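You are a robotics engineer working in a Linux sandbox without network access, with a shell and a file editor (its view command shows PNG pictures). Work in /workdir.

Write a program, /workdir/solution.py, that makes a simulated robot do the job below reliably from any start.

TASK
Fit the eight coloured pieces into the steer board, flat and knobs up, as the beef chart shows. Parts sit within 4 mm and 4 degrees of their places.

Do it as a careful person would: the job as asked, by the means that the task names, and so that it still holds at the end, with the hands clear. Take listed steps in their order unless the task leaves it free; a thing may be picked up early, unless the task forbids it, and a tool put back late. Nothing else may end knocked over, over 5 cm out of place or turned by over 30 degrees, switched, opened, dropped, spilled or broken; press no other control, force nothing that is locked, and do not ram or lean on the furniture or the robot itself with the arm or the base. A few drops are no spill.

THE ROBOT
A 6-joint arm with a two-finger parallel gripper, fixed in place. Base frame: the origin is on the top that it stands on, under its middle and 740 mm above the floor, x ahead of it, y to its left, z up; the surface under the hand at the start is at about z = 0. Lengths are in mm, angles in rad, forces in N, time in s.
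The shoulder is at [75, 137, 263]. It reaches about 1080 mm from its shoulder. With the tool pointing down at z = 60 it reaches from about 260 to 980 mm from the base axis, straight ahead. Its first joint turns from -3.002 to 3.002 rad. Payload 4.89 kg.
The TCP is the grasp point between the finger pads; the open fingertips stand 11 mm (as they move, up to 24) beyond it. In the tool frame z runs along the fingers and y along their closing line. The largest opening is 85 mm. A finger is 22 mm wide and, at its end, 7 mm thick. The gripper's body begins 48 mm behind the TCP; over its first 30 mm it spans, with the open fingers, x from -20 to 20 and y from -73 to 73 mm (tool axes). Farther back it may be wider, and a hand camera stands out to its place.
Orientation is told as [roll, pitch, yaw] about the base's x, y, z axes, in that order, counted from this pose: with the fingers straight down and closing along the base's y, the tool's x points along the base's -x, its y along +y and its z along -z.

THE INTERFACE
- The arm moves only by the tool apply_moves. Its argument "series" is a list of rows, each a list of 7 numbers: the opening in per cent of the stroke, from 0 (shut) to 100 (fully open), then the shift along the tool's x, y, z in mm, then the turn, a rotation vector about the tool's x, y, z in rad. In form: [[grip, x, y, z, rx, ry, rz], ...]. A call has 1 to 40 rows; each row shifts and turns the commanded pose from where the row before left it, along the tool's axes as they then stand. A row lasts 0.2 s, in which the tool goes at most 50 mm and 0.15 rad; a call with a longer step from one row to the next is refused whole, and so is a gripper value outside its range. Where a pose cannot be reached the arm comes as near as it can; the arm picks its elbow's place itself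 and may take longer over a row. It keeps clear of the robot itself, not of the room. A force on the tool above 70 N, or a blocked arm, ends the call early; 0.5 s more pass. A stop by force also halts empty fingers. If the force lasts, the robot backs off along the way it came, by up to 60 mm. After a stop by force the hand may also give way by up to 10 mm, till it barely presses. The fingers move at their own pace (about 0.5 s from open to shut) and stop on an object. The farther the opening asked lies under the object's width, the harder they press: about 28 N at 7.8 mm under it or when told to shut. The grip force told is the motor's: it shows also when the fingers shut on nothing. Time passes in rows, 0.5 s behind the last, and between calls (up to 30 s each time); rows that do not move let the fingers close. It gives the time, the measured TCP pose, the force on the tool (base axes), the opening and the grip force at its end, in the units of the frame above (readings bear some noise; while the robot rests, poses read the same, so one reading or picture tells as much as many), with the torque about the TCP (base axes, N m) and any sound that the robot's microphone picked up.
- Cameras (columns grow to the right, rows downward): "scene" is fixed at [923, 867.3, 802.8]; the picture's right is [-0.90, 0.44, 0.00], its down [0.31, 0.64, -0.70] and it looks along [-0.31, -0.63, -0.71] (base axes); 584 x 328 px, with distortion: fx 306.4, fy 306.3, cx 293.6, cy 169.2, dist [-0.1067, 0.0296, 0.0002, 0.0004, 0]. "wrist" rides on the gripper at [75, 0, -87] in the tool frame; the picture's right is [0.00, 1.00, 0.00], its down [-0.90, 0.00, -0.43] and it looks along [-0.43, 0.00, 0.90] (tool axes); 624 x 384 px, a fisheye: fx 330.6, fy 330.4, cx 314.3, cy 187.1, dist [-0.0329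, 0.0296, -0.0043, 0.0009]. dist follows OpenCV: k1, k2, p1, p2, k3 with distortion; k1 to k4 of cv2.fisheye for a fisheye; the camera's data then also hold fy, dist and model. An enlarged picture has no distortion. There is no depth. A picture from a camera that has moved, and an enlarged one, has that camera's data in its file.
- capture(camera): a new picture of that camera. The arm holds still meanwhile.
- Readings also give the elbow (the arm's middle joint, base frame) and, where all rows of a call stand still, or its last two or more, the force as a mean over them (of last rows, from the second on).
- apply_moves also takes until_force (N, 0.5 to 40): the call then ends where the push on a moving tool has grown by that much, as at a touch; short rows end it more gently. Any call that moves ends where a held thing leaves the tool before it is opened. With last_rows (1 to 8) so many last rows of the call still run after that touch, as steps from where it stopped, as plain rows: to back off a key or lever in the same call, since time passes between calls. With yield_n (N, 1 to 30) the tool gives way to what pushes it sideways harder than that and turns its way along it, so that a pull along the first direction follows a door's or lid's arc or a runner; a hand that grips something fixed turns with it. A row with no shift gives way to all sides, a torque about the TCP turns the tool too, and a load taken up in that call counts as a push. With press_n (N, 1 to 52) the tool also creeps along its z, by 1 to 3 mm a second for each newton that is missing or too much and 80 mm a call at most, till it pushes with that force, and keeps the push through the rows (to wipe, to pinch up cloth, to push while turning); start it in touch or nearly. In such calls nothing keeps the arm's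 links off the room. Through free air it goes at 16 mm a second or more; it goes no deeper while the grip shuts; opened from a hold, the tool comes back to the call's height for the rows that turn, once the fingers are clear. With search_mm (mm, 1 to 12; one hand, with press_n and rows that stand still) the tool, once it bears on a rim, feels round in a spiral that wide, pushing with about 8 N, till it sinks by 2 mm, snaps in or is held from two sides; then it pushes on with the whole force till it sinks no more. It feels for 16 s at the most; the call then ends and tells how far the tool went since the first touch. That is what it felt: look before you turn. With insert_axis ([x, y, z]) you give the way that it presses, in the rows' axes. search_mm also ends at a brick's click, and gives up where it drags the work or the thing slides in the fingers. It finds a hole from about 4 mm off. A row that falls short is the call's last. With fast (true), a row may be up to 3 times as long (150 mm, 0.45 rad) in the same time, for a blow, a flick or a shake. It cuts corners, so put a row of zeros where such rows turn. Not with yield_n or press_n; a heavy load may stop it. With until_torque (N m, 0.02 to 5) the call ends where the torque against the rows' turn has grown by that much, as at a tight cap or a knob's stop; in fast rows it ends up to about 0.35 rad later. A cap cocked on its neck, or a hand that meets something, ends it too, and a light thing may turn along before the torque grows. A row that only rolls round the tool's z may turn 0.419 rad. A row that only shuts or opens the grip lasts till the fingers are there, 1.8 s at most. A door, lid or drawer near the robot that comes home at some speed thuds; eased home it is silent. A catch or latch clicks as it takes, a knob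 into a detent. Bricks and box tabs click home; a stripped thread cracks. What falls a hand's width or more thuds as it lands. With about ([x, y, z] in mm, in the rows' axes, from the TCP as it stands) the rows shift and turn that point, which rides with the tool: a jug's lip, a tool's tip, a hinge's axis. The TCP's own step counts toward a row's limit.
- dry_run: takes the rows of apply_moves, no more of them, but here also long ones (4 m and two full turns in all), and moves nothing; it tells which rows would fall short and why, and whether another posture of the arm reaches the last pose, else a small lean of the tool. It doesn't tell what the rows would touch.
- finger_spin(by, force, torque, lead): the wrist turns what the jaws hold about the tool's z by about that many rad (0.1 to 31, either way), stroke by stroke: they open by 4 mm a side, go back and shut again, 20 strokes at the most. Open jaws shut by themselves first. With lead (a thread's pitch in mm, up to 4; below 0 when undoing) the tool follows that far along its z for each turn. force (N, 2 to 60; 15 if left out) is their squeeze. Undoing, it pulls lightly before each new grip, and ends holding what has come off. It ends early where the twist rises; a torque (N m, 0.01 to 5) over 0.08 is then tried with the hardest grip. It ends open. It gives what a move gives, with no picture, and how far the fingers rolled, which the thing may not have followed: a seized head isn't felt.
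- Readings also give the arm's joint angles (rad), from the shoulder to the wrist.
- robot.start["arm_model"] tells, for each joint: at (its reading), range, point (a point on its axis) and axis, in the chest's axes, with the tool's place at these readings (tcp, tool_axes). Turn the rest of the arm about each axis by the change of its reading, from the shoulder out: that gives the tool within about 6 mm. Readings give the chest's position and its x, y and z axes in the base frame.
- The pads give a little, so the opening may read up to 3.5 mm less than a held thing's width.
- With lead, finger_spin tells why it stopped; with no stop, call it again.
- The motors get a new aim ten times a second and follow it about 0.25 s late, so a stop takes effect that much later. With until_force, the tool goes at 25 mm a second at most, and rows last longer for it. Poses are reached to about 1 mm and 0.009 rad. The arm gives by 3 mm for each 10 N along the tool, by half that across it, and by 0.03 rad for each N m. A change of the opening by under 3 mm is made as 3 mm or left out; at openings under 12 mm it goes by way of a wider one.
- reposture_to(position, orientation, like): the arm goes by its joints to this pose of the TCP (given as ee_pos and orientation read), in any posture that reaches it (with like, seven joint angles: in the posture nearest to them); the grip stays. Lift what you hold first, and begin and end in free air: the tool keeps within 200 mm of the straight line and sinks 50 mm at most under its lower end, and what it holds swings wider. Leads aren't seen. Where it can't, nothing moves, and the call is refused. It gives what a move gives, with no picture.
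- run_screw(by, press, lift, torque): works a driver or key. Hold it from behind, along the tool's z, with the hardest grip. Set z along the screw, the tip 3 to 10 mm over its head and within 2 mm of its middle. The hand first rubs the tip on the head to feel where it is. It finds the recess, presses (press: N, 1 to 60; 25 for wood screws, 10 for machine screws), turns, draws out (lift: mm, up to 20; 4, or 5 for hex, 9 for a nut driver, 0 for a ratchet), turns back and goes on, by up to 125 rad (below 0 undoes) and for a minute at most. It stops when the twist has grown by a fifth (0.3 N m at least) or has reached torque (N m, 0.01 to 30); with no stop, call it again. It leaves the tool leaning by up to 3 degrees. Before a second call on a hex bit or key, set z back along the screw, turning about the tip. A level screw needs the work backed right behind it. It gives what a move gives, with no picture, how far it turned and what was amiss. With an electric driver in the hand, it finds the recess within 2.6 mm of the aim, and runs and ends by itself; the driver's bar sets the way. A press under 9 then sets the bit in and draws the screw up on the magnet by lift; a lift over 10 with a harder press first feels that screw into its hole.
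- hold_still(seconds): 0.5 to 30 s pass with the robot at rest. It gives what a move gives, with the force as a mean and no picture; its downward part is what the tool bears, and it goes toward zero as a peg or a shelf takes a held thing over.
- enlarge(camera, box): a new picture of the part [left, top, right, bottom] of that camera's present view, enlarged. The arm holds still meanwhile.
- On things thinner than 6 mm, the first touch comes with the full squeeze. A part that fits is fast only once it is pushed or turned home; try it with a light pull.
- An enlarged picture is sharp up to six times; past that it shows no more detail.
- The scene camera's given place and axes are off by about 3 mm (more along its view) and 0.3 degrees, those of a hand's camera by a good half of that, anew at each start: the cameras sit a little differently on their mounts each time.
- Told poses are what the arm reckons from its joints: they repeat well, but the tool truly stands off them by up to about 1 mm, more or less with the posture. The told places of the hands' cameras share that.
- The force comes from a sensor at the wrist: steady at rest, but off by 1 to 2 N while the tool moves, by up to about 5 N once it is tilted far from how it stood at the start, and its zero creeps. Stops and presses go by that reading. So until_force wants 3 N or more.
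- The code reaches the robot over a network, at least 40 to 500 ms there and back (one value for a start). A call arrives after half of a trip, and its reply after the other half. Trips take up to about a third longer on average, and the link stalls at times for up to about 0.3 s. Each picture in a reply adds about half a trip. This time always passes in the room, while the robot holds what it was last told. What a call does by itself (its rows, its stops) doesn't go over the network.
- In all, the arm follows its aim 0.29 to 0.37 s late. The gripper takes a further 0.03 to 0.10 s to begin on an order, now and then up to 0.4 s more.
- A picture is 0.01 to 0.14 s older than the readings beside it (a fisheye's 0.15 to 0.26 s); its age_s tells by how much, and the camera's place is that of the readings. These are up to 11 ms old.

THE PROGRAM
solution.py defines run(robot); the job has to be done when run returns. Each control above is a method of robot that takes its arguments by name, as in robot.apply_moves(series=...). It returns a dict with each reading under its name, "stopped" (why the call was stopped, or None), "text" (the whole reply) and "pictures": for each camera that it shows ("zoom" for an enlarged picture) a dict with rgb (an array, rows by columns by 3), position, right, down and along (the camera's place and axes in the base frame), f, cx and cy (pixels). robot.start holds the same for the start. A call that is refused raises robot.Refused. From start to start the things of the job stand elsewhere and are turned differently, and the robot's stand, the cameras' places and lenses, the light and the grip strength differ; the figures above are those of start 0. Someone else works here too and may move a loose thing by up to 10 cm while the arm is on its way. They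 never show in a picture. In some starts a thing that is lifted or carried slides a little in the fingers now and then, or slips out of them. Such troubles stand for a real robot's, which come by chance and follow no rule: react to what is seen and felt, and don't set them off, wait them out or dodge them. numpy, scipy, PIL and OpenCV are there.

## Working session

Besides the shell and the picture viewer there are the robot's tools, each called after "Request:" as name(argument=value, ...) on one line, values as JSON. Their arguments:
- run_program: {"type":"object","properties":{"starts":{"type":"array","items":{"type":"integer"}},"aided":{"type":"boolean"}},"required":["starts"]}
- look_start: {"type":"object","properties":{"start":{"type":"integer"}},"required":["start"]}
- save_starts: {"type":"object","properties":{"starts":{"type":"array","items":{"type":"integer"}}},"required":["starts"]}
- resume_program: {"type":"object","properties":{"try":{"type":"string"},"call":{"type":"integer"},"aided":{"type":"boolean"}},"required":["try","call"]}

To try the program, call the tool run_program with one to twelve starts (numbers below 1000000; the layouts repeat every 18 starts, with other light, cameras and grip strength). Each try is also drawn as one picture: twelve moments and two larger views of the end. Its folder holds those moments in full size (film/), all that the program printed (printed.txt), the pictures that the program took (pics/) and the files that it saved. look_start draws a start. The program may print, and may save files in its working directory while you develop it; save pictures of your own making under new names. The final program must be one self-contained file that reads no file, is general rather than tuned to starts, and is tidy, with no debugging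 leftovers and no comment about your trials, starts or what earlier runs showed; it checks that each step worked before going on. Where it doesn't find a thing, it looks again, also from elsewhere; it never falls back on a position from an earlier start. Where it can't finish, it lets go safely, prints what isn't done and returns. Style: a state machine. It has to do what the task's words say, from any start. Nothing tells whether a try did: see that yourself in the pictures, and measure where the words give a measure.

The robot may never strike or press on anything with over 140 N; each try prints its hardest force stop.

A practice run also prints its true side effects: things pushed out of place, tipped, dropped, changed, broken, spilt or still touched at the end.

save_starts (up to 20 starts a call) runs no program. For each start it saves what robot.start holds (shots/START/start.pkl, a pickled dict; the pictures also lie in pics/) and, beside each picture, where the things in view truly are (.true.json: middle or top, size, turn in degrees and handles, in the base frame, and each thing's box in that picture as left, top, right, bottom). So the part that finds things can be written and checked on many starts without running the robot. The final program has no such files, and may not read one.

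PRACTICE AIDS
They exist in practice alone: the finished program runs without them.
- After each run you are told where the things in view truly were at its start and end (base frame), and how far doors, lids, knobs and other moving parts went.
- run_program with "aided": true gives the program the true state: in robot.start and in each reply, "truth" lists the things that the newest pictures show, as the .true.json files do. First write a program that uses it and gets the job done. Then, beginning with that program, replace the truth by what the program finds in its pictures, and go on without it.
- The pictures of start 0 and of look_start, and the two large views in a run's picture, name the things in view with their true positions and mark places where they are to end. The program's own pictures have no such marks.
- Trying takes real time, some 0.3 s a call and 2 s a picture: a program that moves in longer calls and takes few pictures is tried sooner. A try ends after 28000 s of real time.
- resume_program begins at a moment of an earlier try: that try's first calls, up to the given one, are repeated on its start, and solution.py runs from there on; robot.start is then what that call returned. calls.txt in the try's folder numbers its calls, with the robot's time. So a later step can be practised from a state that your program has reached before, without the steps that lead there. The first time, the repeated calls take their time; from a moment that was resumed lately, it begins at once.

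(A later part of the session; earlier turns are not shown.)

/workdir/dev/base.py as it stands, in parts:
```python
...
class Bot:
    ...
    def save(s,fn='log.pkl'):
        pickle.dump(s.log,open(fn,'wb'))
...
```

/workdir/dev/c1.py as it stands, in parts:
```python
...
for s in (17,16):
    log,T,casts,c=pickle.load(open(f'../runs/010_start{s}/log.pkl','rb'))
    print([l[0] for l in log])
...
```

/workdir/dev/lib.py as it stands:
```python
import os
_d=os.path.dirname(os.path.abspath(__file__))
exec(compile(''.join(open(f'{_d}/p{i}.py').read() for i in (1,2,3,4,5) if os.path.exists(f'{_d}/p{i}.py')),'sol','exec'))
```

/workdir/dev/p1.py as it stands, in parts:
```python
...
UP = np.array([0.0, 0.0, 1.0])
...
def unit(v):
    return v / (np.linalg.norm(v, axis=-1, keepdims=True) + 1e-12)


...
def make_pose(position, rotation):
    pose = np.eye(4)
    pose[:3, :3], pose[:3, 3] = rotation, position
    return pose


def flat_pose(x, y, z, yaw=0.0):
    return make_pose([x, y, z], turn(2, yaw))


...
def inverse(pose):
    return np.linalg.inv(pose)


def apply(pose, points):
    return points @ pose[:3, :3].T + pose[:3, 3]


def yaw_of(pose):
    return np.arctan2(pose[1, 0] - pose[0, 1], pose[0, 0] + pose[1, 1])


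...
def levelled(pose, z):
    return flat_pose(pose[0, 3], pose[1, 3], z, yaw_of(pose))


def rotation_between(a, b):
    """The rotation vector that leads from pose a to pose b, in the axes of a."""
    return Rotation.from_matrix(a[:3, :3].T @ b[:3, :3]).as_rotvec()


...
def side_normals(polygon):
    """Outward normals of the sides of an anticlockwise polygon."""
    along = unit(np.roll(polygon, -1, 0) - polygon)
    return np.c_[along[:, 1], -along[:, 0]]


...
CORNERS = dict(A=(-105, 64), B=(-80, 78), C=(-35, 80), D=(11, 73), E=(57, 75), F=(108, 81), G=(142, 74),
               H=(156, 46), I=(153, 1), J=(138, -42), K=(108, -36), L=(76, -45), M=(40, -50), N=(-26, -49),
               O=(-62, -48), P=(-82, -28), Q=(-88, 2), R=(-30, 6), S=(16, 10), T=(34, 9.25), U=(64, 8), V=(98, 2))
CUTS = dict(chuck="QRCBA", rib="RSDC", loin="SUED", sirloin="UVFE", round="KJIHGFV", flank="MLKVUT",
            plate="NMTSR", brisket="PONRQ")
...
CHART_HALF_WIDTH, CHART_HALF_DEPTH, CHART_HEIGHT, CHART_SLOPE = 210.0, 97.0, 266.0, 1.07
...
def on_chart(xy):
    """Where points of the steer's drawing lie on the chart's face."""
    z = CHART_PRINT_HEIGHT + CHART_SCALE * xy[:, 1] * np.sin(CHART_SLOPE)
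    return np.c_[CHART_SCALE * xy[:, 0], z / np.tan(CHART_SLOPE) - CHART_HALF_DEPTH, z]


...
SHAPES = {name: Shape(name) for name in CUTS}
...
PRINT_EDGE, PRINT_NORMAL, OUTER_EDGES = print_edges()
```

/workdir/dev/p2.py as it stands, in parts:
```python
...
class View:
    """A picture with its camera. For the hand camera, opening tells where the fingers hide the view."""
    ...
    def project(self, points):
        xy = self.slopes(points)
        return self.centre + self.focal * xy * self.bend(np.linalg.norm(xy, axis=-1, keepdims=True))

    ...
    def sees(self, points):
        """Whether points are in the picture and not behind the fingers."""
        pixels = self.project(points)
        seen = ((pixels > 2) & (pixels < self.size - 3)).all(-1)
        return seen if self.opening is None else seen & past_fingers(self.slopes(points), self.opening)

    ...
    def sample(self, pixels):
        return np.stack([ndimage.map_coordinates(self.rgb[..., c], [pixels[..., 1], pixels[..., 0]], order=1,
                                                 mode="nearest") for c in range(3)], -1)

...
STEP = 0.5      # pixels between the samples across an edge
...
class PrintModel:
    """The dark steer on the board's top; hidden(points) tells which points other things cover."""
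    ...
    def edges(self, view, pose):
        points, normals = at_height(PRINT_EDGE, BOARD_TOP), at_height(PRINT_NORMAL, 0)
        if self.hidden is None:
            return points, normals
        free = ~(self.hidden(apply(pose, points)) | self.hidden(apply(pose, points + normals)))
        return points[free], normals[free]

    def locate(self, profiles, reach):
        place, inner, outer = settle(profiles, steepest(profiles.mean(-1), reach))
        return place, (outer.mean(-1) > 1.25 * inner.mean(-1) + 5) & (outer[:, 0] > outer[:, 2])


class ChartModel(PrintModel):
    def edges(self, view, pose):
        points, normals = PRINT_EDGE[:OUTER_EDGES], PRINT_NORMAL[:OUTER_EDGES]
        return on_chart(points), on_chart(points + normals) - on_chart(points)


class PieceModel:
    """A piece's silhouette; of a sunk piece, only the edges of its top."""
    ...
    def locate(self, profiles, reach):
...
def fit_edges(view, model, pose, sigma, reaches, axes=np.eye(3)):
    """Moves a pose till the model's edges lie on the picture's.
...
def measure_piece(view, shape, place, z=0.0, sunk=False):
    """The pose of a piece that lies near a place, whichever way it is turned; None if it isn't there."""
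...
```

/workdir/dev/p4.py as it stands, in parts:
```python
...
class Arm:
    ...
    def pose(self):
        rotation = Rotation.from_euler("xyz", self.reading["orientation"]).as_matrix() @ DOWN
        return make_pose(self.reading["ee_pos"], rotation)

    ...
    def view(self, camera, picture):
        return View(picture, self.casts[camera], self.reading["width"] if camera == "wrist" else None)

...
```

View /tmp/a.png

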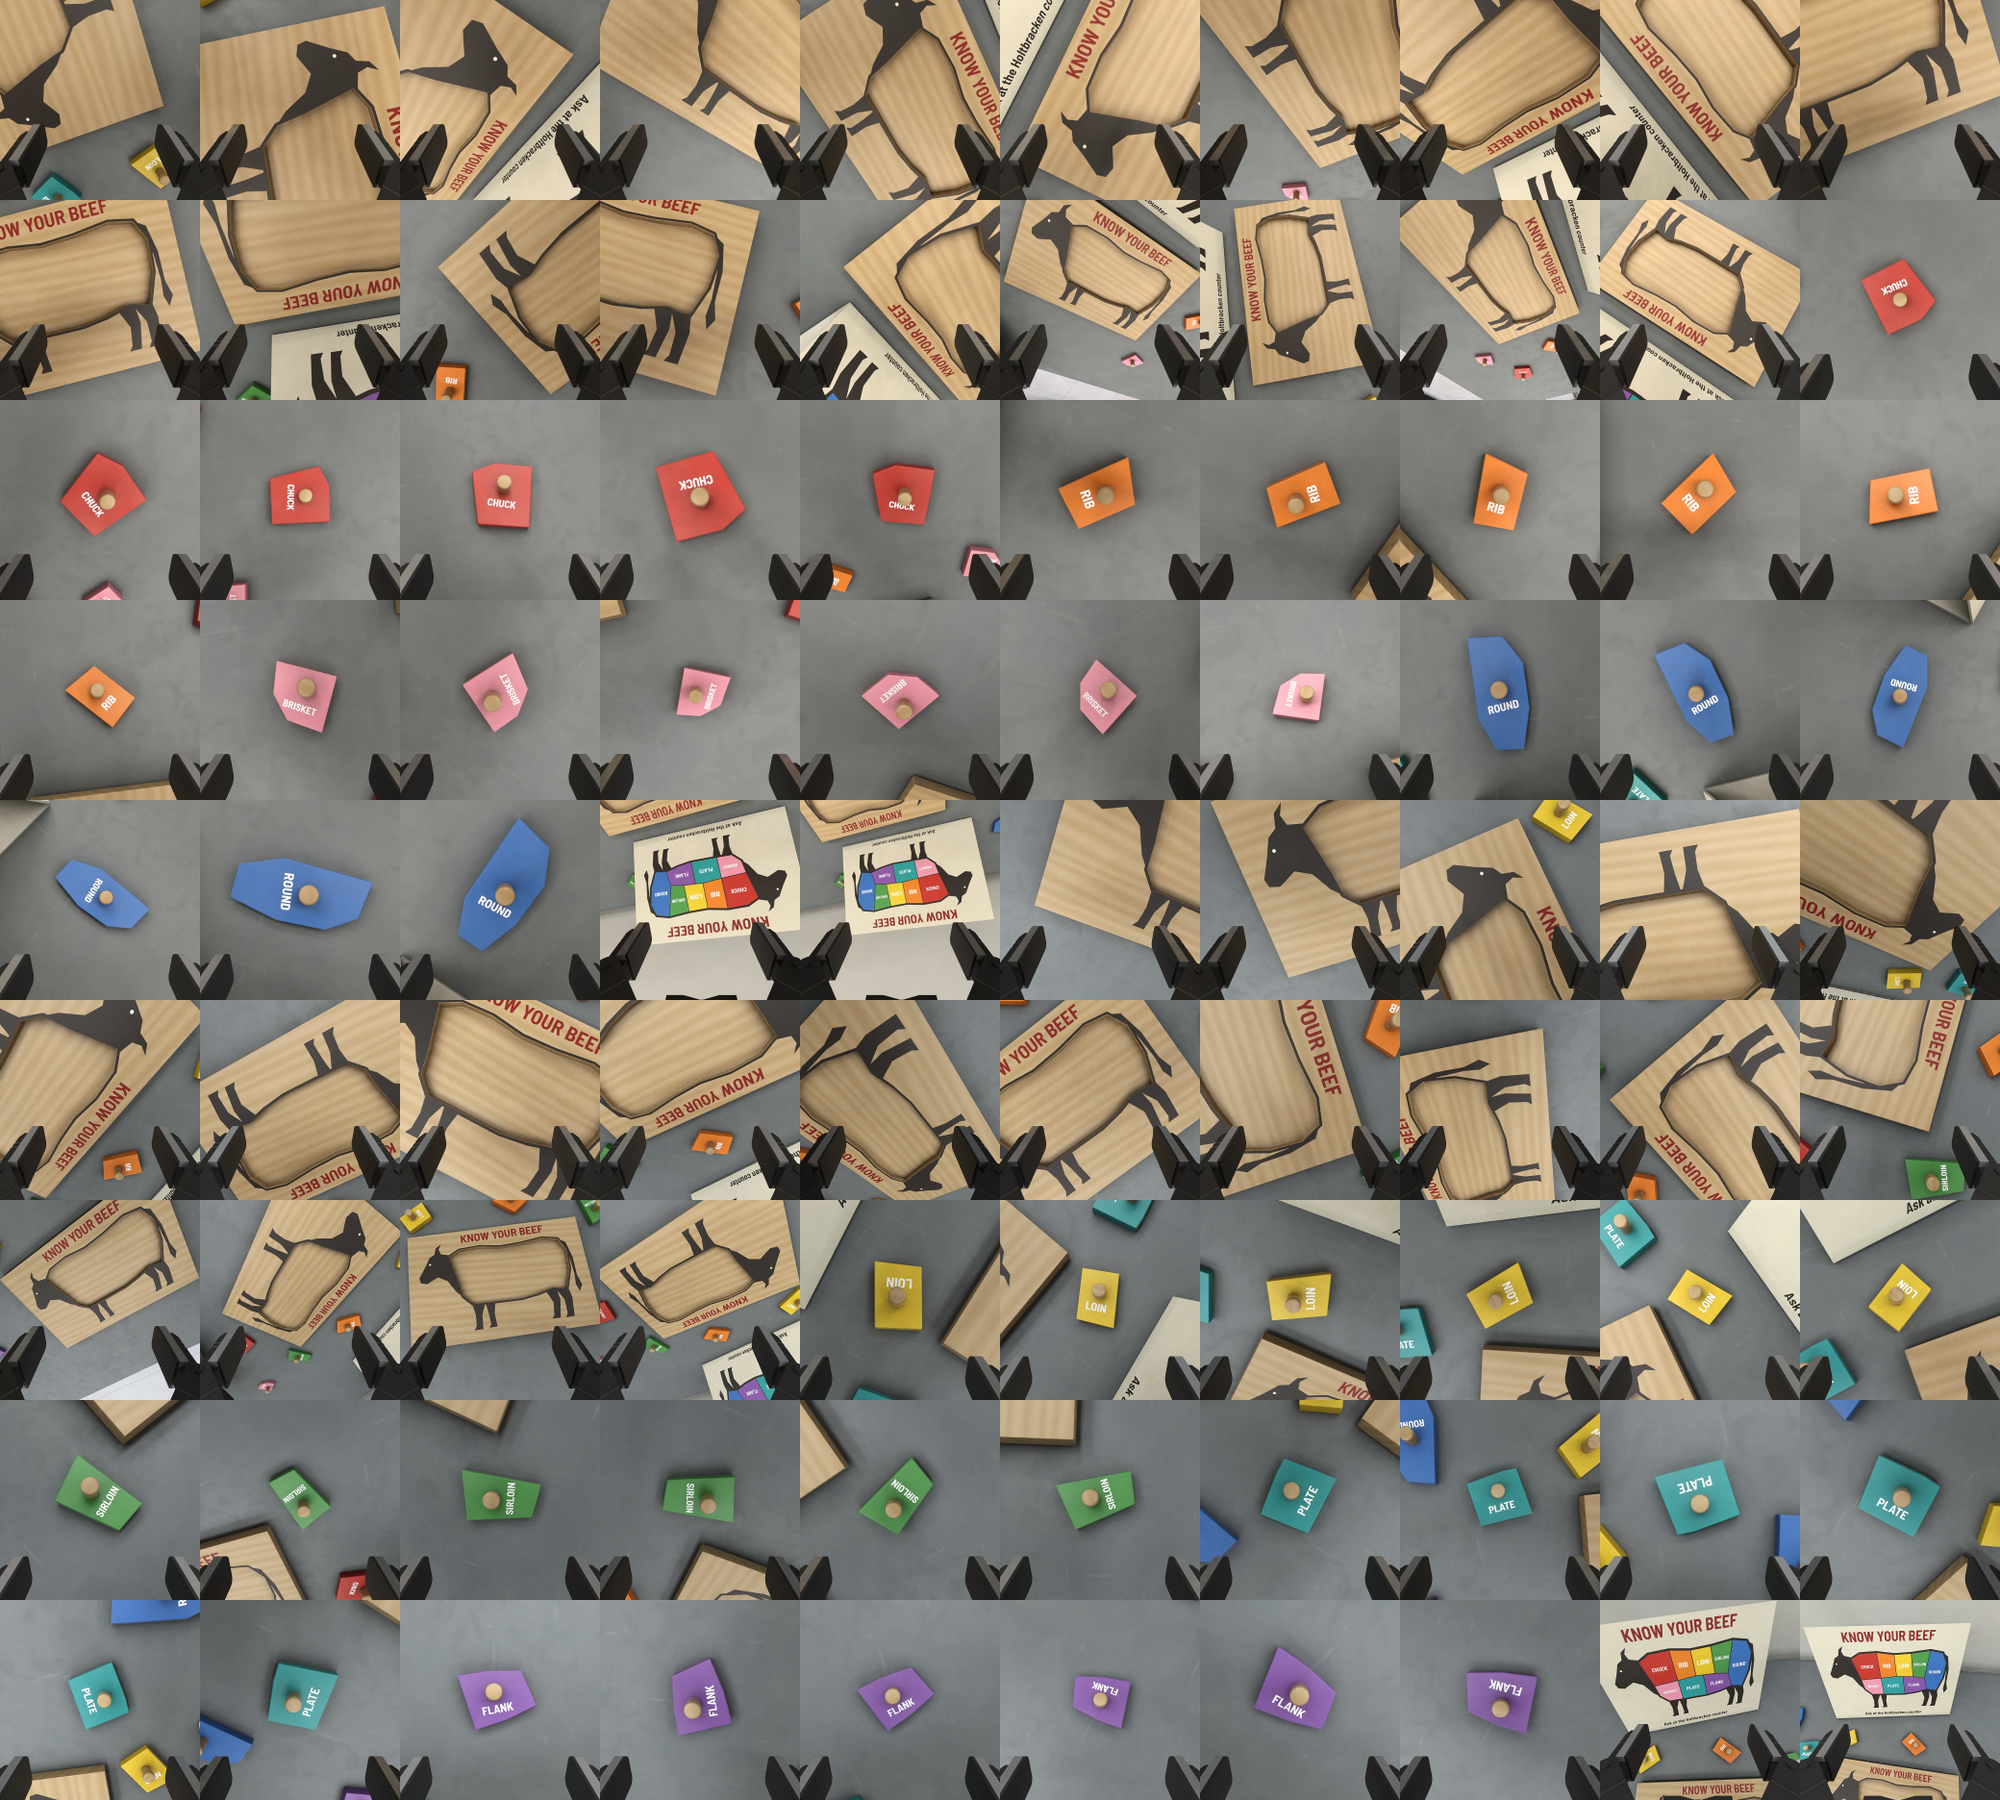

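```bash
cd /workdir && cat > dev/c2.py <<'E'
from lib import *
import pickle
from scipy.optimize import least_squares
np.set_printoptions(precision=2,suppress=True,linewidth=170)
def measure(view,model,pose,reach_mm=1.5):
    points,normals=model.edges(view,pose)
    idx=np.arange(len(points))
    seen=view.sees(apply(pose,points+normals))&view.sees(apply(pose,points-normals))
    points,normals,idx=points[seen],normals[seen],idx[seen]
    pixels=view.project(apply(pose,points))
    outward=view.project(apply(pose,points+normals))-pixels
    along=unit(view.project(apply(pose,points+np.cross(UP,normals)))-pixels)
    across=unit(outward-along*(outward*along).sum(1,keepdims=True))
    sc=(outward*across).sum(1)
    reach=max(reach_mm*np.median(sc),2)
    half=int(reach/STEP)+7; off=np.arange(-half,half+1)*STEP
    prof=view.sample(pixels[:,None]+off[:,None]*across[:,None])
    place,good=model.locate(prof,reach)
    found=pixels+((place-half)*STEP)[:,None]*across
    return idx[good],points[good],normals[good],found[good],across[good],sc[good]
if __name__=='__main__':
  V=[]
  for si,s in enumerate((17,16)):
    log,T,casts,c=pickle.load(open(f'../runs/010_start{s}/log.pkl','rb'))
    B=flat_pose(*T['steer']['centre'][:2],0,np.radians(T['steer']['yaw']))
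    for n,p,w in log:
        if n!='board':continue
        v=View(p,casts['wrist'],w)
        f=fit_edges(v,PrintModel(),B,[3,3,1.5,.005,.005,.02],[4,2.5,1.5,1])
        print(s,f.pose[:3,3],np.degrees(rotation_between(B,f.pose)),round(f.share,2),f.count)
        V.append((si,v,f.pose,B,measure(v,PrintModel(),f.pose)))
  pickle.dump([(si,dict(o=v.origin,a=v.axes,f=v.focal,c=v.centre),p,B,m) for si,v,p,B,m in V],open('/tmp/bv.pkl','wb'))
E
cd dev && time python c2.py
```

```text
17 [456.78  31.93  -0.19] [ 0.08 -0.1  -0.06] 0.91 236
17 [456.56  34.18   0.72] [ 0.01 -0.18 -0.16] 0.86 289
17 [456.09  33.79  -0.35] [ 0.14  0.17 -0.04] 0.99 377
17 [457.57  34.14   0.03] [-0.16  0.14 -0.17] 0.79 281
17 [456.77  34.55   0.43] [ 0.02  0.18 -0.12] 0.8 538
17 [457.95  31.71   0.93] [-0.06 -0.1  -0.07] 0.92 354
17 [456.78  34.52   0.34] [ 0.03  0.2  -0.1 ] 0.8 445
17 [455.08  33.22  -0.24] [-0.05 -0.05 -0.19] 0.81 515
17 [455.95  31.29   0.93] [-0.01 -0.07 -0.13] 0.86 447
17 [457.71  32.8   -0.25] [-0.19 -0.35 -0.29] 0.96 452
17 [457.78  33.08   0.53] [-0.15 -0.26 -0.19] 0.9 591
17 [454.72  32.35   0.46] [-0.16  0.08 -0.12] 0.87 344
17 [454.53  33.09   0.93] [-0.33  0.16 -0.16] 0.92 469
17 [457.17  33.52   1.11] [-0.17  0.   -0.12] 0.97 599
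17 [455.55  30.84   0.31] [-0.13 -0.09 -0.1 ] 0.92 415
17 [457.62  33.94  -0.85] [ 0.03 -0.   -0.13] 0.82 943
17 [457.24  30.96   1.01] [-0.12 -0.19 -0.15] 0.85 990
17 [457.19  34.19  -0.46] [ 0.04  0.11 -0.15] 0.82 879
17 [455.55  31.07   0.85] [-0.3  -0.12 -0.14] 0.79 880
16 [506.35 152.36  -1.82] [ 0.14 -0.12 -0.01] 0.93 242
16 [507.77 152.01  -0.93] [ 0.15 -0.17 -0.09] 0.84 312
16 [506.33 151.96  -0.77] [0.   0.1  0.02] 0.83 246
16 [506.18 150.31  -1.71] [-0.33 -0.16  0.04] 0.73 251
16 [507.69 149.87  -0.41] [ 0.06 -0.28 -0.14] 0.87 374
16 [505.62 150.39  -0.35] [-0.12 -0.03 -0.07] 0.85 396
16 [506.18 150.12  -1.08] [ 0.    0.12 -0.01] 0.88 652
16 [507.55 152.11  -1.49] [ 0.13  0.12 -0.01] 0.82 508
16 [506.35 149.87  -1.05] [-0.13 -0.09 -0.15] 0.9 358
16 [508.41 150.11  -0.7 ] [-0.03 -0.16 -0.08] 0.96 910
16 [508.33 151.43  -1.46] [ 0.14 -0.03 -0.04] 0.86 685
16 [506.33 152.11  -1.51] [ 0.07 -0.11 -0.07] 0.94 363
16 [508.61 150.58  -1.06] [ 0.03 -0.1  -0.02] 0.95 738
16 [507.85 149.85  -1.34] [-0.15 -0.12 -0.06] 0.87 598
16 [506.16 151.71  -1.15] [-0.05  0.05 -0.02] 0.89 431
16 [508.39 151.97  -1.53] [ 0.09 -0.12 -0.04] 0.82 961
16 [505.66 150.36  -1.39] [ 0.06  0.09 -0.03] 0.93 1089
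16 [508.32 151.07  -1.36] [ 0.18 -0.09 -0.04] 0.96 1082
16 [505.93 149.63  -1.18] [ 0.02 -0.   -0.05] 0.99 1144
real	0m2.735s
user	0m2.322s
sys	0m0.587s
```

```bash
cd /workdir && cat > dev/c3.py <<'E'
from lib import *
import pickle, scipy.sparse as sp
from scipy.sparse.linalg import spsolve
np.set_printoptions(precision=2,suppress=True,linewidth=170)
V=pickle.load(open('/tmp/bv.pkl','rb'))
NP=len(PRINT_EDGE); nv=len(V)
# params: mount(2x6) board(2x6) view(nv x6) off(NP) bias(2) dz_inner(1) focal(2)
o_m,o_b,o_v=0,12,24; o_o=o_v+6*nv; o_bi=o_o+NP; o_z=o_bi+2; o_f=o_z+1; N=o_f+2
def P6(m): return make_pose(m[:3],Rotation.from_rotvec(m[3:]).as_matrix())
def res(x,k):
    si,c,p,B,(idx,pts,nr,found,ac,sc)=V[k]
    C=make_pose(c['o'],c['a'].T)@P6(x[o_m+6*si:][:6])@P6(x[o_v+6*k:][:6])
    q=pts+nr*x[o_o+idx][:,None]+np.outer(idx>=OUTER_EDGES,[0,0,x[o_z]])
    l=apply(inverse(C)@B@P6(x[o_b+6*si:][:6]),q)
    px=c['c']+c['f']*(1+x[o_f+si])*l[:,:2]/l[:,2:]
    return ((px-found)*ac).sum(1)+x[o_bi+si]
sig=np.r_[[2,2,2,.005,.005,.005]*2,[2,2,2,.004,.004,.02]*2,[.4,.4,.4,.0008,.0008,.0008]*nv,[.7]*NP,[1,1],[.5],[.004]*2]
x=np.zeros(N)
for it in range(8):
    rows=[];R=[];W=[]
    H=np.diag(sig**-2.);g=x/sig**2
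    for k in range(nv):
        si=V[k][0]; idx=V[k][4][0]; r=res(x,k)
        cols=list(range(o_m+6*si,o_m+6*si+6))+list(range(o_b+6*si,o_b+6*si+6))+list(range(o_v+6*k,o_v+6*k+6))+[o_bi+si,o_z,o_f+si]
        J=np.zeros((len(r),N))
        for c in cols:
            d=np.zeros(N);d[c]=1e-5;J[:,c]=(res(x+d,k)-r)/1e-5
        d=np.zeros(N);d[o_o:o_o+NP]=1e-4;J[np.arange(len(r)),o_o+idx]=(res(x+d,k)-r)/1e-4
        tol=[10,3,1.5,.8,.5,.5,.5,.5][it]; w=1/(1+(r/tol)**2)**2/max(tol,.8)**2
        J=sp.csr_matrix(J);H+=(J.T@sp.diags(w)@J).toarray();g=g+J.T@(w*r);R.append(r)
    x-=np.linalg.solve(H,g);R=np.concatenate(R);print(it,np.median(abs(R)),(abs(R)<1).mean())
print('mount',x[:6]*[1,1,1,57,57,57],x[6:12]*[1,1,1,57,57,57]);print('board',x[12:18]*[1,1,1,57,57,57],x[18:24]*[1,1,1,57,57,57])
print('view sd',x[o_v:o_o].reshape(-1,6).std(0)*[1,1,1,57,57,57]);print('bias',x[o_bi:o_bi+2],'dz',x[o_z],'f',x[o_f:]*100)
off=x[o_o:o_bi];pickle.dump((x,off),open('/tmp/off.pkl','wb'))
import matplotlib;matplotlib.use('Agg');import matplotlib.pyplot as plt
plt.figure(figsize=(18,11));q=PRINT_EDGE+PRINT_NORMAL*off[:,None]*3
plt.plot(*PRINT_EDGE.T,'k.',ms=1);plt.scatter(*q.T,c=off,cmap='jet',vmin=-1,vmax=1,s=10);plt.colorbar();plt.axis('equal');plt.tight_layout();plt.savefig('/tmp/a.png')
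E
cd dev && time python c3.py
```

```text
0 1.686865709096172 0.32436039020798824
1 0.16012918123691422 0.9914411927112092
2 0.07074484453004834 0.9947542794036444
3 0.049180794983867085 0.9949383397754463
4 0.04128127868066522 0.9947542794036444
5 0.0392945757516212 0.9944781888459415
6 0.0389418699938343 0.9943861586600405
7 0.038852292394615594 0.9942941284741396
mount [-0.36  0.82 -0.24 -0.15 -0.08  0.12] [ 1.17 -0.64 -1.93 -0.1   0.    0.01]
board [ 1.2  -0.51  0.62 -0.02 -0.05 -0.25] [-0.13  0.07  0.43  0.05  0.02 -0.04]
view sd [0.13 0.11 0.14 0.01 0.01 0.01]
bias [-0.11 -0.07] dz 0.3128713983305457 f [0.03 0.01]Traceback (most recent call last):
  File "/workdir/dev/c3.py", line 35, in <module>
    import matplotlib;matplotlib.use('Agg');import matplotlib.pyplot as plt
    ^^^^^^^^^^^^^^^^^
ModuleNotFoundError: No module named 'matplotlib'

real	0m4.793s
user	0m4.851s
sys	0m0.122s
```

```bash
cd /workdir && sed -i '/^import matplotlib/,$d' dev/c3.py && cat > dev/c4.py <<'E'
from lib import *
import pickle
np.set_printoptions(precision=2,suppress=True,linewidth=190)
x,off=pickle.load(open('/tmp/off.pkl','rb'))
br=np.flatnonzero(np.abs(np.diff(PRINT_NORMAL,axis=0)).sum(1)>1e-6)+1
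for seg in np.split(np.arange(len(off)),br):
    print(seg[0],'in ' if seg[0]>=OUTER_EDGES else 'out',PRINT_EDGE[seg[0]].round(0),PRINT_EDGE[seg[-1]].round(0),off[seg])
E
cd dev && python c4.py
```

```text
0 out [-86. -26.] [-86. -28.] [0.17 0.18]
2 out [-84. -31.] [-65. -50.] [0.27 0.27 0.27 0.27 0.27 0.27 0.27 0.28 0.28 0.28 0.29 0.29 0.28 0.29 0.28 0.28 0.28]
19 out [-15. -53.] [ 38. -54.] [-0.07 -0.03  0.08  0.05  0.03 -0.   -0.03 -0.06 -0.08  0.09  0.06  0.02 -0.   -0.03 -0.05 -0.08  0.09  0.06  0.04  0.   -0.02 -0.05 -0.08  0.09  0.07  0.04  0.02 -0.01 -0.04 -0.07]
49 out [ 42. -54.] [ 75. -49.] [ 0.03  0.01  0.04  0.05  0.01 -0.02 -0.02  0.01 -0.   -0.04 -0.05 -0.03 -0.02 -0.05 -0.08 -0.06 -0.03 -0.05 -0.09 -0.1 ]
69 out [ 79. -48.] [ 92. -45.] [-0.05 -0.05 -0.05 -0.05 -0.    0.    0.02  0.   -0.01]
78 out [142. -43.] [156.  -2.] [0.11 0.09 0.14 0.11 0.14 0.12 0.09 0.14 0.09 0.16 0.11 0.1  0.14 0.1  0.16 0.11 0.1  0.12 0.11 0.14 0.11 0.11 0.13 0.12 0.15]
103 out [157.   2.] [157.   9.] [0.13 0.09 0.17 0.04 0.14]
108 out [148.  71.] [146.  76.] [0.04 0.04 0.04 0.03]
112 out [143.  78.] [110.  85.] [0.11 0.08 0.1  0.07 0.09 0.08 0.11 0.1  0.1  0.09 0.12 0.11 0.09 0.1  0.13 0.11 0.1  0.1  0.13 0.1 ]
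132 out [106.  85.] [59. 79.] [ 0.02  0.04 -0.    0.02 -0.02 -0.02 -0.04 -0.02 -0.   -0.    0.01  0.01  0.03  0.03  0.    0.   -0.04 -0.02 -0.04 -0.03 -0.04 -0.03 -0.02  0.    0.02  0.01  0.02]
159 out [55. 79.] [13. 77.] [-0.04  0.04 -0.06  0.    0.09 -0.03  0.04  0.12 -0.01  0.08  0.1   0.03  0.11  0.04  0.07  0.15  0.04  0.11  0.19  0.09  0.17  0.24  0.12  0.2 ]
183 out [ 9. 77.] [-33.  84.] [0.2  0.19 0.2  0.18 0.17 0.18 0.18 0.14 0.2  0.18 0.13 0.15 0.16 0.15 0.12 0.13 0.11 0.1  0.1  0.11 0.08 0.12 0.1  0.05 0.08]
208 out [-37.  84.] [-79.  82.] [-0.03  0.05 -0.07  0.    0.07 -0.03  0.05 -0.05  0.01  0.09 -0.02  0.06 -0.03  0.01  0.1  -0.03  0.04 -0.    0.01  0.09 -0.04  0.04  0.05  0.01  0.09]
233 out [-83.  81.] [-103.   69.] [0.19 0.16 0.21 0.21 0.19 0.18 0.16 0.17 0.14 0.16 0.2  0.19 0.19 0.19 0.18]
248 out [-106.   69.] [-120.   74.] [ 0.51  0.48  0.36  0.33  0.28  0.23  0.18  0.08  0.05 -0.02]
258 out [-123.   76.] [-126.   84.] [0.16 0.17 0.19 0.18 0.15 0.17 0.18 0.12]
266 out [-125.   88.] [-121.   96.] [0.19 0.18 0.19 0.17 0.18 0.16 0.16 0.27]
274 out [-122.   97.] [-131.   91.] [ 0.04 -0.03 -0.05 -0.05 -0.05 -0.06 -0.05 -0.04 -0.05]
283 out [-133.   88.] [-136.   77.] [-0.09 -0.08 -0.12 -0.11 -0.12 -0.13 -0.12 -0.17 -0.16]
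292 out [-138.   74.] [-145.   70.] [-0.12 -0.14 -0.08 -0.1  -0.1  -0.08 -0.11 -0.06]
300 out [-148.   67.] [-171.   26.] [ 0.48  0.39  0.32  0.23  0.16  0.07  0.   -0.09 -0.15 -0.23 -0.31 -0.39 -0.39 -0.37 -0.37 -0.28 -0.27 -0.26 -0.17 -0.15 -0.13 -0.07 -0.04 -0.03  0.03  0.06  0.08]
327 out [-172.   22.] [-170.   15.] [-0.01 -0.03 -0.04 -0.04 -0.07 -0.08 -0.08]
334 out [-168.   13.] [-158.   10.] [0.24 0.26 0.28 0.29 0.32 0.32 0.32 0.36]
342 out [-154.   10.] [-134.   20.] [0.49 0.49 0.5  0.5  0.51 0.5  0.5  0.45 0.42 0.42 0.42 0.43 0.43 0.43 0.44]
357 out [-131.   20.] [-114.   11.] [0.18 0.13 0.18 0.16 0.16 0.19 0.16 0.18 0.21 0.17 0.22 0.2  0.21]
370 out [-111.    9.] [-97. -14.] [-0.07 -0.08 -0.09 -0.09 -0.12 -0.07 -0.1  -0.08 -0.08 -0.07 -0.09 -0.1  -0.1  -0.13 -0.09 -0.13 -0.08]
387 out [-95. -17.] [-87. -25.] [-0.04 -0.01  0.01  0.05  0.07  0.09  0.11  0.14]
395 out [160.  10.] [161. -13.] [ 0.06  0.04  0.03  0.11 -0.05  0.02 -0.08 -0.   -0.06 -0.08 -0.01 -0.13 -0.06 -0.2 ]
409 out [161. -17.] [159. -34.] [-0.08 -0.03 -0.01 -0.09 -0.05  0.03 -0.05 -0.09  0.01  0.02 -0.08 -0.01]
421 out [160. -38.] [164. -50.] [ 0.03  0.04  0.01  0.04 -0.    0.04  0.02  0.01  0.04  0.03]
431 out [165. -50.] [171. -40.] [0.21 0.19 0.18 0.16 0.18 0.19 0.21 0.21 0.21 0.2 ]
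441 out [172. -36.] [167. -18.] [0.04 0.05 0.03 0.03 0.06 0.05 0.05 0.1  0.08 0.06 0.11 0.1  0.07]
454 out [166. -14.] [166.  24.] [ 0.18  0.16  0.15  0.14  0.12  0.12  0.11  0.09  0.07  0.06  0.05  0.04  0.03  0.02  0.01 -0.   -0.02 -0.04 -0.04 -0.06 -0.08 -0.08]
476 out [166.  28.] [159.  62.] [-0.12 -0.11 -0.11 -0.12 -0.08 -0.11 -0.12 -0.13 -0.09 -0.1  -0.08 -0.08 -0.11 -0.07 -0.09 -0.09 -0.11 -0.1  -0.11 -0.09 -0.09]
497 out [157.  65.] [148.  71.] [-0.08 -0.09 -0.1  -0.1  -0.11 -0.11 -0.12 -0.11]
505 out [-64. -52.] [-60. -71.] [ 0.3   0.23  0.17  0.16  0.12  0.04  0.01 -0.04 -0.09 -0.1  -0.17 -0.2  -0.22]
518 out [-60. -75.] [-61. -91.] [ 0.07  0.02 -0.03  0.1   0.04  0.06  0.14  0.09  0.2   0.17  0.11]
529 out [-62. -95.] [ -65. -100.] [-0.39 -0.36 -0.38 -0.37 -0.37 -0.38 -0.35]
536 out [ -64. -102.] [ -50. -102.] [0.21 0.19 0.2  0.19 0.2  0.2  0.2  0.2  0.19 0.19 0.19]
547 out [ -48. -100.] [-47. -76.] [-0.12  0.06 -0.   -0.05  0.07  0.03 -0.03  0.01  0.07  0.02 -0.04  0.09  0.05 -0.01  0.14]
562 out [-46. -72.] [-39. -53.] [ 0.07  0.04  0.02 -0.    0.01 -0.05 -0.06 -0.07 -0.07 -0.07 -0.11 -0.12 -0.12]
575 out [-36. -53.] [-34. -70.] [0.34 0.32 0.27 0.25 0.29 0.23 0.18 0.19 0.15 0.11 0.1  0.11]
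587 out [-33. -74.] [-31. -92.] [ 0.02 -0.    0.05  0.08  0.03 -0.03  0.05  0.09  0.02  0.01  0.06  0.08  0.05]
600 out [-32. -96.] [-34. -99.] [-0.08 -0.09 -0.07 -0.09 -0.06 -0.09]
606 out [ -33. -101.] [ -21. -101.] [0.19 0.19 0.19 0.19 0.19 0.19 0.2  0.2  0.2 ]
615 out [-19. -99.] [-21. -76.] [ 0.13  0.14  0.18  0.12  0.07  0.17  0.12  0.06  0.15  0.11  0.03  0.12  0.09 -0.    0.1 ]
630 out [-21. -72.] [-18. -55.] [0.17 0.22 0.18 0.16 0.23 0.19 0.24 0.22 0.2  0.25 0.21 0.27]
642 out [ 94. -45.] [103. -66.] [0.51 0.51 0.49 0.48 0.46 0.44 0.42 0.41 0.4  0.38 0.37 0.37 0.35 0.33 0.32]
657 out [104. -70.] [100. -92.] [0.16 0.14 0.21 0.22 0.18 0.15 0.11 0.09 0.16 0.17 0.15 0.14 0.09 0.09 0.09]
672 out [ 99. -96.] [ 96. -99.] [-0.04 -0.02 -0.03  0.   -0.02  0.01]
678 out [  97. -101.] [ 110. -101.] [0.26 0.25 0.25 0.26 0.25 0.25 0.26 0.25 0.26 0.25]
688 out [113. -99.] [119. -66.] [-0.08 -0.09 -0.13 -0.09 -0.08 -0.1  -0.06 -0.09 -0.09 -0.1  -0.09 -0.1  -0.06 -0.12 -0.09 -0.08 -0.09 -0.09 -0.07 -0.1 ]
708 out [119. -62.] [118. -50.] [-0.11 -0.09 -0.13 -0.12 -0.13 -0.07 -0.02  0.  ]
716 out [121. -51.] [127. -64.] [0.27 0.25 0.23 0.23 0.22 0.22 0.21 0.2  0.19 0.18]
726 out [128. -68.] [128. -92.] [0.03 0.04 0.04 0.04 0.03 0.03 0.03 0.03 0.03 0.03 0.04 0.04 0.04 0.04 0.04 0.04]
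742 out [127. -96.] [ 124. -100.] [-0.1  -0.11 -0.05 -0.06 -0.04 -0.01]
748 out [ 125. -102.] [ 139. -102.] [0.27 0.27 0.26 0.27 0.26 0.26 0.26 0.26 0.26 0.26]
758 out [ 141. -100.] [145. -64.] [-0.01  0.01  0.04  0.04  0.09  0.04  0.06  0.01 -0.01  0.02  0.01  0.07  0.07  0.12  0.12  0.09  0.08  0.03  0.04  0.05  0.07  0.1 ]
780 out [145. -60.] [142. -44.] [ 0.02  0.03 -0.02 -0.   -0.05 -0.02 -0.06 -0.05 -0.05 -0.09 -0.08 -0.  ]
792 in  [-105.   62.] [-89.   4.] [0.01 0.04 0.05 0.02 0.06 0.05 0.06 0.06 0.06 0.04 0.05 0.03 0.06 0.03 0.02 0.04 0.04 0.06 0.07 0.06 0.06 0.05 0.04 0.04 0.03 0.04 0.05 0.03 0.05 0.03 0.04 0.02 0.04 0.03]
826 in  [-88.  -0.] [-83. -26.] [ 0.03  0.02  0.03  0.02  0.02  0.04  0.03  0.03  0.   -0.01  0.01  0.03  0.01  0.03  0.01 -0.02  0.  ]
843 in  [-81. -30.] [-64. -47.] [ 0.02  0.02  0.01  0.03  0.04  0.01  0.02  0.05  0.01  0.05  0.07  0.08  0.02  0.03  0.05 -0.04]
859 in  [-60. -49.] [-28. -50.] [0.13 0.15 0.25 0.19 0.12 0.22 0.3  0.33 0.25 0.28 0.32 0.31 0.35 0.35 0.33 0.38 0.34 0.33 0.37 0.36]
879 in  [-24. -50.] [ 38. -51.] [0.38 0.4  0.44 0.4  0.44 0.41 0.41 0.41 0.4  0.39 0.39 0.37 0.33 0.37 0.3  0.3  0.28 0.35 0.32 0.3  0.26 0.28 0.28 0.23 0.25 0.22 0.21 0.19 0.23 0.21 0.19 0.22 0.19 0.15 0.18]
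914 in  [ 42. -50.] [ 74. -46.] [0.06 0.09 0.09 0.12 0.11 0.1  0.15 0.14 0.13 0.14 0.15 0.18 0.17 0.23 0.2  0.23 0.18 0.24 0.26 0.24]
934 in  [ 78. -45.] [106. -37.] [0.35 0.3  0.3  0.26 0.26 0.21 0.22 0.24 0.2  0.19 0.2  0.2  0.15 0.16 0.16 0.13 0.1  0.1 ]
952 in  [110. -37.] [136. -42.] [ 0.07  0.07  0.06  0.09  0.09  0.06  0.07  0.04  0.05  0.07  0.13  0.08  0.04  0.09 -0.06 -0.03  0.06]
969 in  [139. -41.] [153.  -1.] [-0.02  0.11 -0.    0.02 -0.01  0.03  0.03  0.03  0.05  0.02  0.03  0.03  0.03  0.04  0.04  0.02  0.04  0.04  0.07  0.06  0.04  0.05  0.05  0.04  0.02]
994 in  [154.   3.] [156.  44.] [ 0.04  0.03  0.01  0.02  0.02  0.01 -0.01 -0.01  0.01 -0.01  0.03  0.03  0.02  0.    0.    0.02  0.03  0.02  0.02  0.02  0.01  0.    0.    0.03]
1018 in  [156.  48.] [143.  73.] [0.08 0.07 0.08 0.07 0.06 0.05 0.07 0.05 0.05 0.07 0.06 0.03 0.04 0.05 0.03 0.01 0.02]
1035 in  [140.  75.] [110.  81.] [ 0.07  0.06  0.05  0.05  0.05  0.03  0.03  0.02 -0.   -0.   -0.01 -0.02 -0.02 -0.06 -0.06 -0.06 -0.05 -0.09 -0.1 ]
1054 in  [106.  81.] [59. 76.] [0.09 0.07 0.08 0.08 0.08 0.11 0.09 0.09 0.09 0.09 0.07 0.09 0.07 0.09 0.08 0.1  0.07 0.07 0.08 0.07 0.1  0.09 0.09 0.07 0.08 0.08 0.09]
1081 in  [55. 76.] [13. 74.] [0.07 0.07 0.07 0.06 0.06 0.08 0.07 0.07 0.07 0.06 0.06 0.06 0.08 0.07 0.06 0.06 0.07 0.07 0.08 0.05 0.08 0.09 0.07 0.09]
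1105 in  [ 9. 74.] [-33.  80.] [0.08 0.06 0.06 0.08 0.06 0.06 0.08 0.07 0.06 0.07 0.07 0.06 0.05 0.06 0.05 0.07 0.05 0.04 0.06 0.05 0.06 0.06 0.06 0.05 0.07]
1130 in  [-37.  81.] [-78.  79.] [-0.07 -0.06 -0.05 -0.06 -0.06 -0.05 -0.05 -0.05 -0.05 -0.04 -0.05 -0.03 -0.03 -0.05 -0.06 -0.04 -0.03 -0.02 -0.01 -0.04 -0.02 -0.02 -0.01 -0.02]
1154 in  [-82.  78.] [-104.   65.] [0.03 0.02 0.04 0.03 0.   0.02 0.01 0.02 0.02 0.01 0.04 0.04 0.03 0.02 0.   0.01]
```

```bash
cd /workdir && cat > dev/c5.py <<'E'
from lib import *
from c2 import measure
import pickle, scipy.sparse as sp
np.set_printoptions(precision=2,suppress=True,linewidth=190)
xb,_=pickle.load(open('/tmp/off.pkl','rb'))
def P6(m): return make_pose(m[:3],Rotation.from_rotvec(m[3:]).as_matrix())
allr=[]
for si,s in enumerate((17,16)):
    log,T,casts,c=pickle.load(open(f'../runs/010_start{s}/log.pkl','rb'))
    M=P6(xb[6*si:6*si+6])
    for name in SHAPES:
        sh=SHAPES[name];V=[]
        for n,p,w in log:
            if n!=name:continue
            v=View(p,casts['wrist'],w)
            C=make_pose(v.origin,v.axes.T)@M; v.origin=C[:3,3]; v.axes=C[:3,:3].T
            f=measure_piece(v,sh,np.array(T[n]['centre']))
            m=measure(v,PieceModel(v,sh,f.pose),f.pose,1.2)
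            eye=apply(inverse(f.pose),v.origin); sight=eye-m[1]; lean=np.arctan2((sight*m[2]).sum(1),sight[:,2])
            side=np.argmax(m[2][:,:2]@side_normals(sh.outline).T+0.0-0.001*np.linalg.norm(m[1][:,None,:2]-(sh.outline+np.roll(sh.outline,-1,0))/2,axis=-1),1)
            a=sh.outline[side];b=np.roll(sh.outline,-1,0)[side];t=((m[1][:,:2]-a)*(b-a)).sum(1)/((b-a)**2).sum(1)
            V.append((v,f.pose,m,lean,side,t))
            print('  ',name,f.pose[:3,3],round(np.degrees(yaw_of(f.pose)),2),round(f.share,2))
        if not V: continue
        P0=levelled(V[0][1],xb[14+6*si]);ns=len(sh.outline);nv=len(V)
        def res(x):
            out=[]
            for k,(v,_,(idx,pts,nr,found,ac,sc),lean,side,t) in enumerate(V):
                o=x[6+6*nv:][:2*ns].reshape(ns,2)[side]; o=o[:,0]*(1-t)+o[:,1]*t
                C=make_pose(v.origin,v.axes.T)@P6(x[6+6*k:][:6])
                l=apply(inverse(C)@P0@P6(x[:6]),pts+nr*o[:,None]);px=v.centre+v.focal*l[:,:2]/l[:,2:]
                out.append(((px-found)*ac).sum(1)+x[-1]*np.cos(np.minimum(abs(lean)*4,np.pi/2))+x[-2]*(lean>0))
            return np.concatenate(out)
        sig=np.r_[[3,3,.15,.001,.001,.05],[.15,.15,.15,.0003,.0003,.0003]*nv,[.5]*2*ns,1e-4,1e-4];x=np.zeros(len(sig))
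        for tol in [5,2,1,.5,.4,.4]:
            r=res(x);J=np.stack([res(x+d)-r for d in np.eye(len(x))*1e-5],1)/1e-5;w=1/(1+(r/tol)**2)**2/.8**2
            x-=np.linalg.solve(J.T@(w[:,None]*J)+np.diag(sig**-2.),J.T@(w*r)+x/sig**2)
        r=res(x);print(name,'med',np.median(abs(r)).round(3),'pose',x[:3],CUTS[name],x[6+6*nv:][:2*ns].reshape(ns,2).round(2).tolist(),x[-2:])
        allr.append(np.c_[np.concatenate([q[3] for q in V]),r])
a=np.concatenate(allr)
for l in np.arange(-.6,.6,.06):
    k=(a[:,0]>l)&(a[:,0]<l+.06)
    if k.sum():print(round(l,2),k.sum(),np.median(a[k,1]).round(2),a[k,1].std().round(2))
E
cd dev && time python c5.py
```

```text
   chuck [ 634.6  -364.66   -0.07] -165.37 1.0
   chuck [ 634.33 -364.94   -0.92] -165.45 0.89
   chuck [ 634.88 -364.75   -0.17] -165.36 1.0
   chuck [ 634.94 -364.85    0.35] -165.34 1.0
   chuck [ 634.63 -364.65    0.05] -165.35 1.0
   chuck [ 634.49 -364.88    0.01] -165.34 1.0
chuck med 0.073 pose [-0.09  0.19 -0.1 ] QRCBA [[-0.1, -0.09], [-0.08, -0.07], [-0.09, -0.07], [-0.03, -0.03], [-0.05, -0.08]] [-0. -0.]
   rib [ 690.92 -178.78    0.31] -95.7 1.0
   rib [ 690.81 -178.84    0.14] -95.71 1.0
   rib [ 690.82 -178.77    0.09] -95.58 1.0
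   rib [ 690.94 -178.66    0.24] -95.68 1.0
   rib [ 691.17 -178.51   -0.02] -95.68 1.0
   rib [ 691.21 -178.65    0.27] -95.68 1.0
rib med 0.073 pose [-0.1   0.05 -0.1 ] RSDC [[-0.06, -0.02], [-0.03, -0.03], [-0.04, -0.04], [-0.03, -0.05]] [-0.  0.]
   round [323.01 465.31   0.07] 57.3 1.0
   round [323.15 465.16   0.16] 57.32 1.0
   round [322.97 465.52  -0.25] 57.28 1.0
   round [323.16 464.92  -0.26] 57.33 1.0
   round [322.9  465.25  -0.02] 57.34 1.0
   round [323.09 465.47  -0.06] 57.22 1.0
round med 0.089 pose [-0.04  0.03 -0.05] KJIHGFV [[-0.13, -0.12], [-0.15, -0.04], [-0.04, -0.03], [-0.08, -0.09], [-0.15, -0.09], [-0.13, -0.09], [-0.11, -0.1]] [-0.  0.]
   brisket [ 473.39 -298.34    0.19] 17.56 1.0
   brisket [ 473.29 -298.64   -0.17] 17.48 1.0
   brisket [ 473.59 -298.7    -0.14] 17.48 1.0
   brisket [ 473.35 -298.36   -0.19] 17.52 1.0
   brisket [ 473.21 -298.32   -0.02] 17.54 1.0
   brisket [ 473.38 -298.82   -0.4 ] 17.53 1.0
brisket med 0.064 pose [ 0.01 -0.19 -0.07] PONRQ [[-0.04, -0.09], [-0.06, -0.03], [-0.11, -0.1], [-0.08, -0.11], [-0.07, -0.04]] [-0.  0.]
   loin [764.87 138.83   0.03] -19.65 1.0
   loin [765.04 138.77  -0.37] -19.59 1.0
   loin [764.87 138.89  -0.08] -19.66 1.0
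   loin [764.82 138.76   0.  ] -19.61 1.0
   loin [765.38 138.49  -0.57] -19.64 1.0
   loin [764.98 138.15  -0.74] -19.69 1.0
loin med 0.079 pose [ 0.16 -0.09  0.  ] SUED [[-0.09, -0.07], [-0.09, -0.1], [-0.07, -0.09], [-0.1, -0.08]] [-0.  0.]
   sirloin [ 416.66 -123.3    -0.74] 61.71 0.91
   sirloin [ 416.29 -122.88   -1.05] 61.67 0.98
   sirloin [ 416.48 -123.46   -1.04] 61.68 1.0
   sirloin [ 416.53 -123.03   -0.98] 61.77 1.0
   sirloin [ 416.36 -123.24   -0.96] 61.58 0.99
   sirloin [ 416.68 -123.29   -0.95] 61.76 1.0
sirloin med 0.123 pose [-0.07  0.04 -0.14] UVFE [[-0.16, -0.14], [-0.16, -0.23], [-0.22, -0.15], [-0.16, -0.13]] [-0. -0.]
   flank [793.13 442.8   -1.17] 54.76 1.0
   flank [792.72 442.68  -0.86] 54.76 1.0
   flank [793.41 442.24  -1.52] 54.93 0.98
   flank [793.31 442.56  -1.58] 54.84 0.98
   flank [793.27 442.79  -0.59] 54.75 0.98
   flank [792.82 442.63  -1.04] 54.7 1.0
flank med 0.112 pose [-0.12  0.05 -0.04] MLKVUT [[-0.16, -0.23], [-0.34, -0.17], [-0.09, -0.09], [-0.25, -0.22], [-0.23, -0.19], [-0.28, -0.19]] [-0. -0.]
   plate [818.96 245.08  -0.66] -129.09 1.0
   plate [819.09 245.08  -0.73] -129.08 1.0
   plate [819.31 245.06  -0.54] -129.1 1.0
   plate [818.03 245.55  -0.64] -128.82 0.73
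   plate [818.86 244.76  -1.04] -129.2 0.99
   plate [819.1  245.17  -0.47] -129.04 1.0
plate med 0.09 pose [-0.03  0.08 -0.1 ] NMTSR [[-0.17, -0.18], [-0.17, -0.12], [-0.15, -0.02], [-0.03, -0.15], [-0.09, -0.16]] [-0.  0.]
-0.6 49 0.05 0.07
-0.54 137 -0.11 0.13
-0.48 397 0.02 0.09
-0.42 581 0.06 0.12
-0.36 407 0.08 0.12
-0.3 881 0.01 0.12
-0.24 1811 -0.01 0.11
-0.18 1502 -0.04 0.13
-0.12 1128 -0.01 0.13
-0.06 1194 -0.04 0.13
-0.0 569 0.11 0.24
0.06 635 0.39 1.08
0.12 168 -0.02 0.11
0.18 313 -0.02 0.19
0.24 174 0.0 0.16
real	0m6.476s
user	0m8.061s
sys	0m0.255s
```

```bash
cd /workdir && sed -i 's/L=(76, -45)/L=(75, -45)/; s/N=(-26, -49)/N=(-26, -48.7)/' dev/p1.py && cat > dev/c6.py <<'E'
from lib import *
import lib
from c2 import measure
import pickle
from PIL import Image
np.set_printoptions(precision=2,suppress=True,linewidth=190)
xb,_=pickle.load(open('/tmp/off.pkl','rb'))
def P6(m): return make_pose(m[:3],Rotation.from_rotvec(m[3:]).as_matrix())
truth={17:(604,258,-47),16:(803,-103,-128)};ims=[]
for si,s in enumerate((17,16)):
    log,T,casts,c=pickle.load(open(f'../runs/010_start{s}/log.pkl','rb'))
    M=P6(xb[6*si:6*si+6]);Tc=flat_pose(*truth[s][:2],0,np.radians(truth[s][2]))
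    for n,p,w in log:
        if n!='chart':continue
        v=View(p,casts['wrist'],w)
        C=make_pose(v.origin,v.axes.T)@M; v.origin=C[:3,3]; v.axes=C[:3,:3].T
        f=fit_edges(v,ChartModel(),c,[20,20,20,.05,.05,.1],[12,8,5,3,2,1.5])
        d=inverse(Tc)@f.pose
        print(s,d[:3,3],np.degrees(rotation_between(Tc,f.pose)),f.share,f.count,'scene',(inverse(Tc)@c)[:3,3], 'centre',apply(d,on_chart(np.zeros((1,2)))))
        im=p['rgb'].copy()
        for q in v.project(apply(f.pose,on_chart(PRINT_EDGE[:OUTER_EDGES]))): cv2.circle(im,tuple(np.round(q).astype(int)),0,(0,255,0),-1)
        z=np.array([0,CHART_HEIGHT]);y=z/np.tan(CHART_SLOPE)-CHART_HALF_DEPTH
        q=v.project(apply(Tc,np.array([(-210,y[0],z[0]),(210,y[0],z[0]),(210,y[1],z[1]),(-210,y[1],z[1])])))
        cv2.polylines(im,[q.round().astype(np.int32)],True,(255,0,0),1);ims.append(im)
Image.fromarray(np.concatenate([np.concatenate(ims[:2],1),np.concatenate(ims[2:],1)])).save('/tmp/a.png')
E
cd dev && time python c6.py
```

```text
17 [ 0.16 -2.95  2.32] [-1.46 -0.02 -0.14] 1.0 778 scene [-4.92 11.62  0.  ] centre [[  0.06 -23.19 136.88]]
17 [-0.21 -3.11  2.28] [-1.49  0.01 -0.08] 0.9987373737373737 791 scene [-4.92 11.62  0.  ] centre [[ -0.21 -23.27 136.85]]
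16 [-0.15 -2.47  2.41] [-1.44  0.01  0.07] 0.9987373737373737 791 scene [-1.17 -0.13  0.  ] centre [[ -0.09 -22.75 136.97]]
16 [ 0.18 -2.26  2.96] [-1.48  0.04  0.07] 0.9974747474747475 790 scene [-1.17 -0.13  0.  ] centre [[  0.29 -22.45 137.52]]
real	0m2.163s
user	0m2.113s
sys	0m0.192s
```

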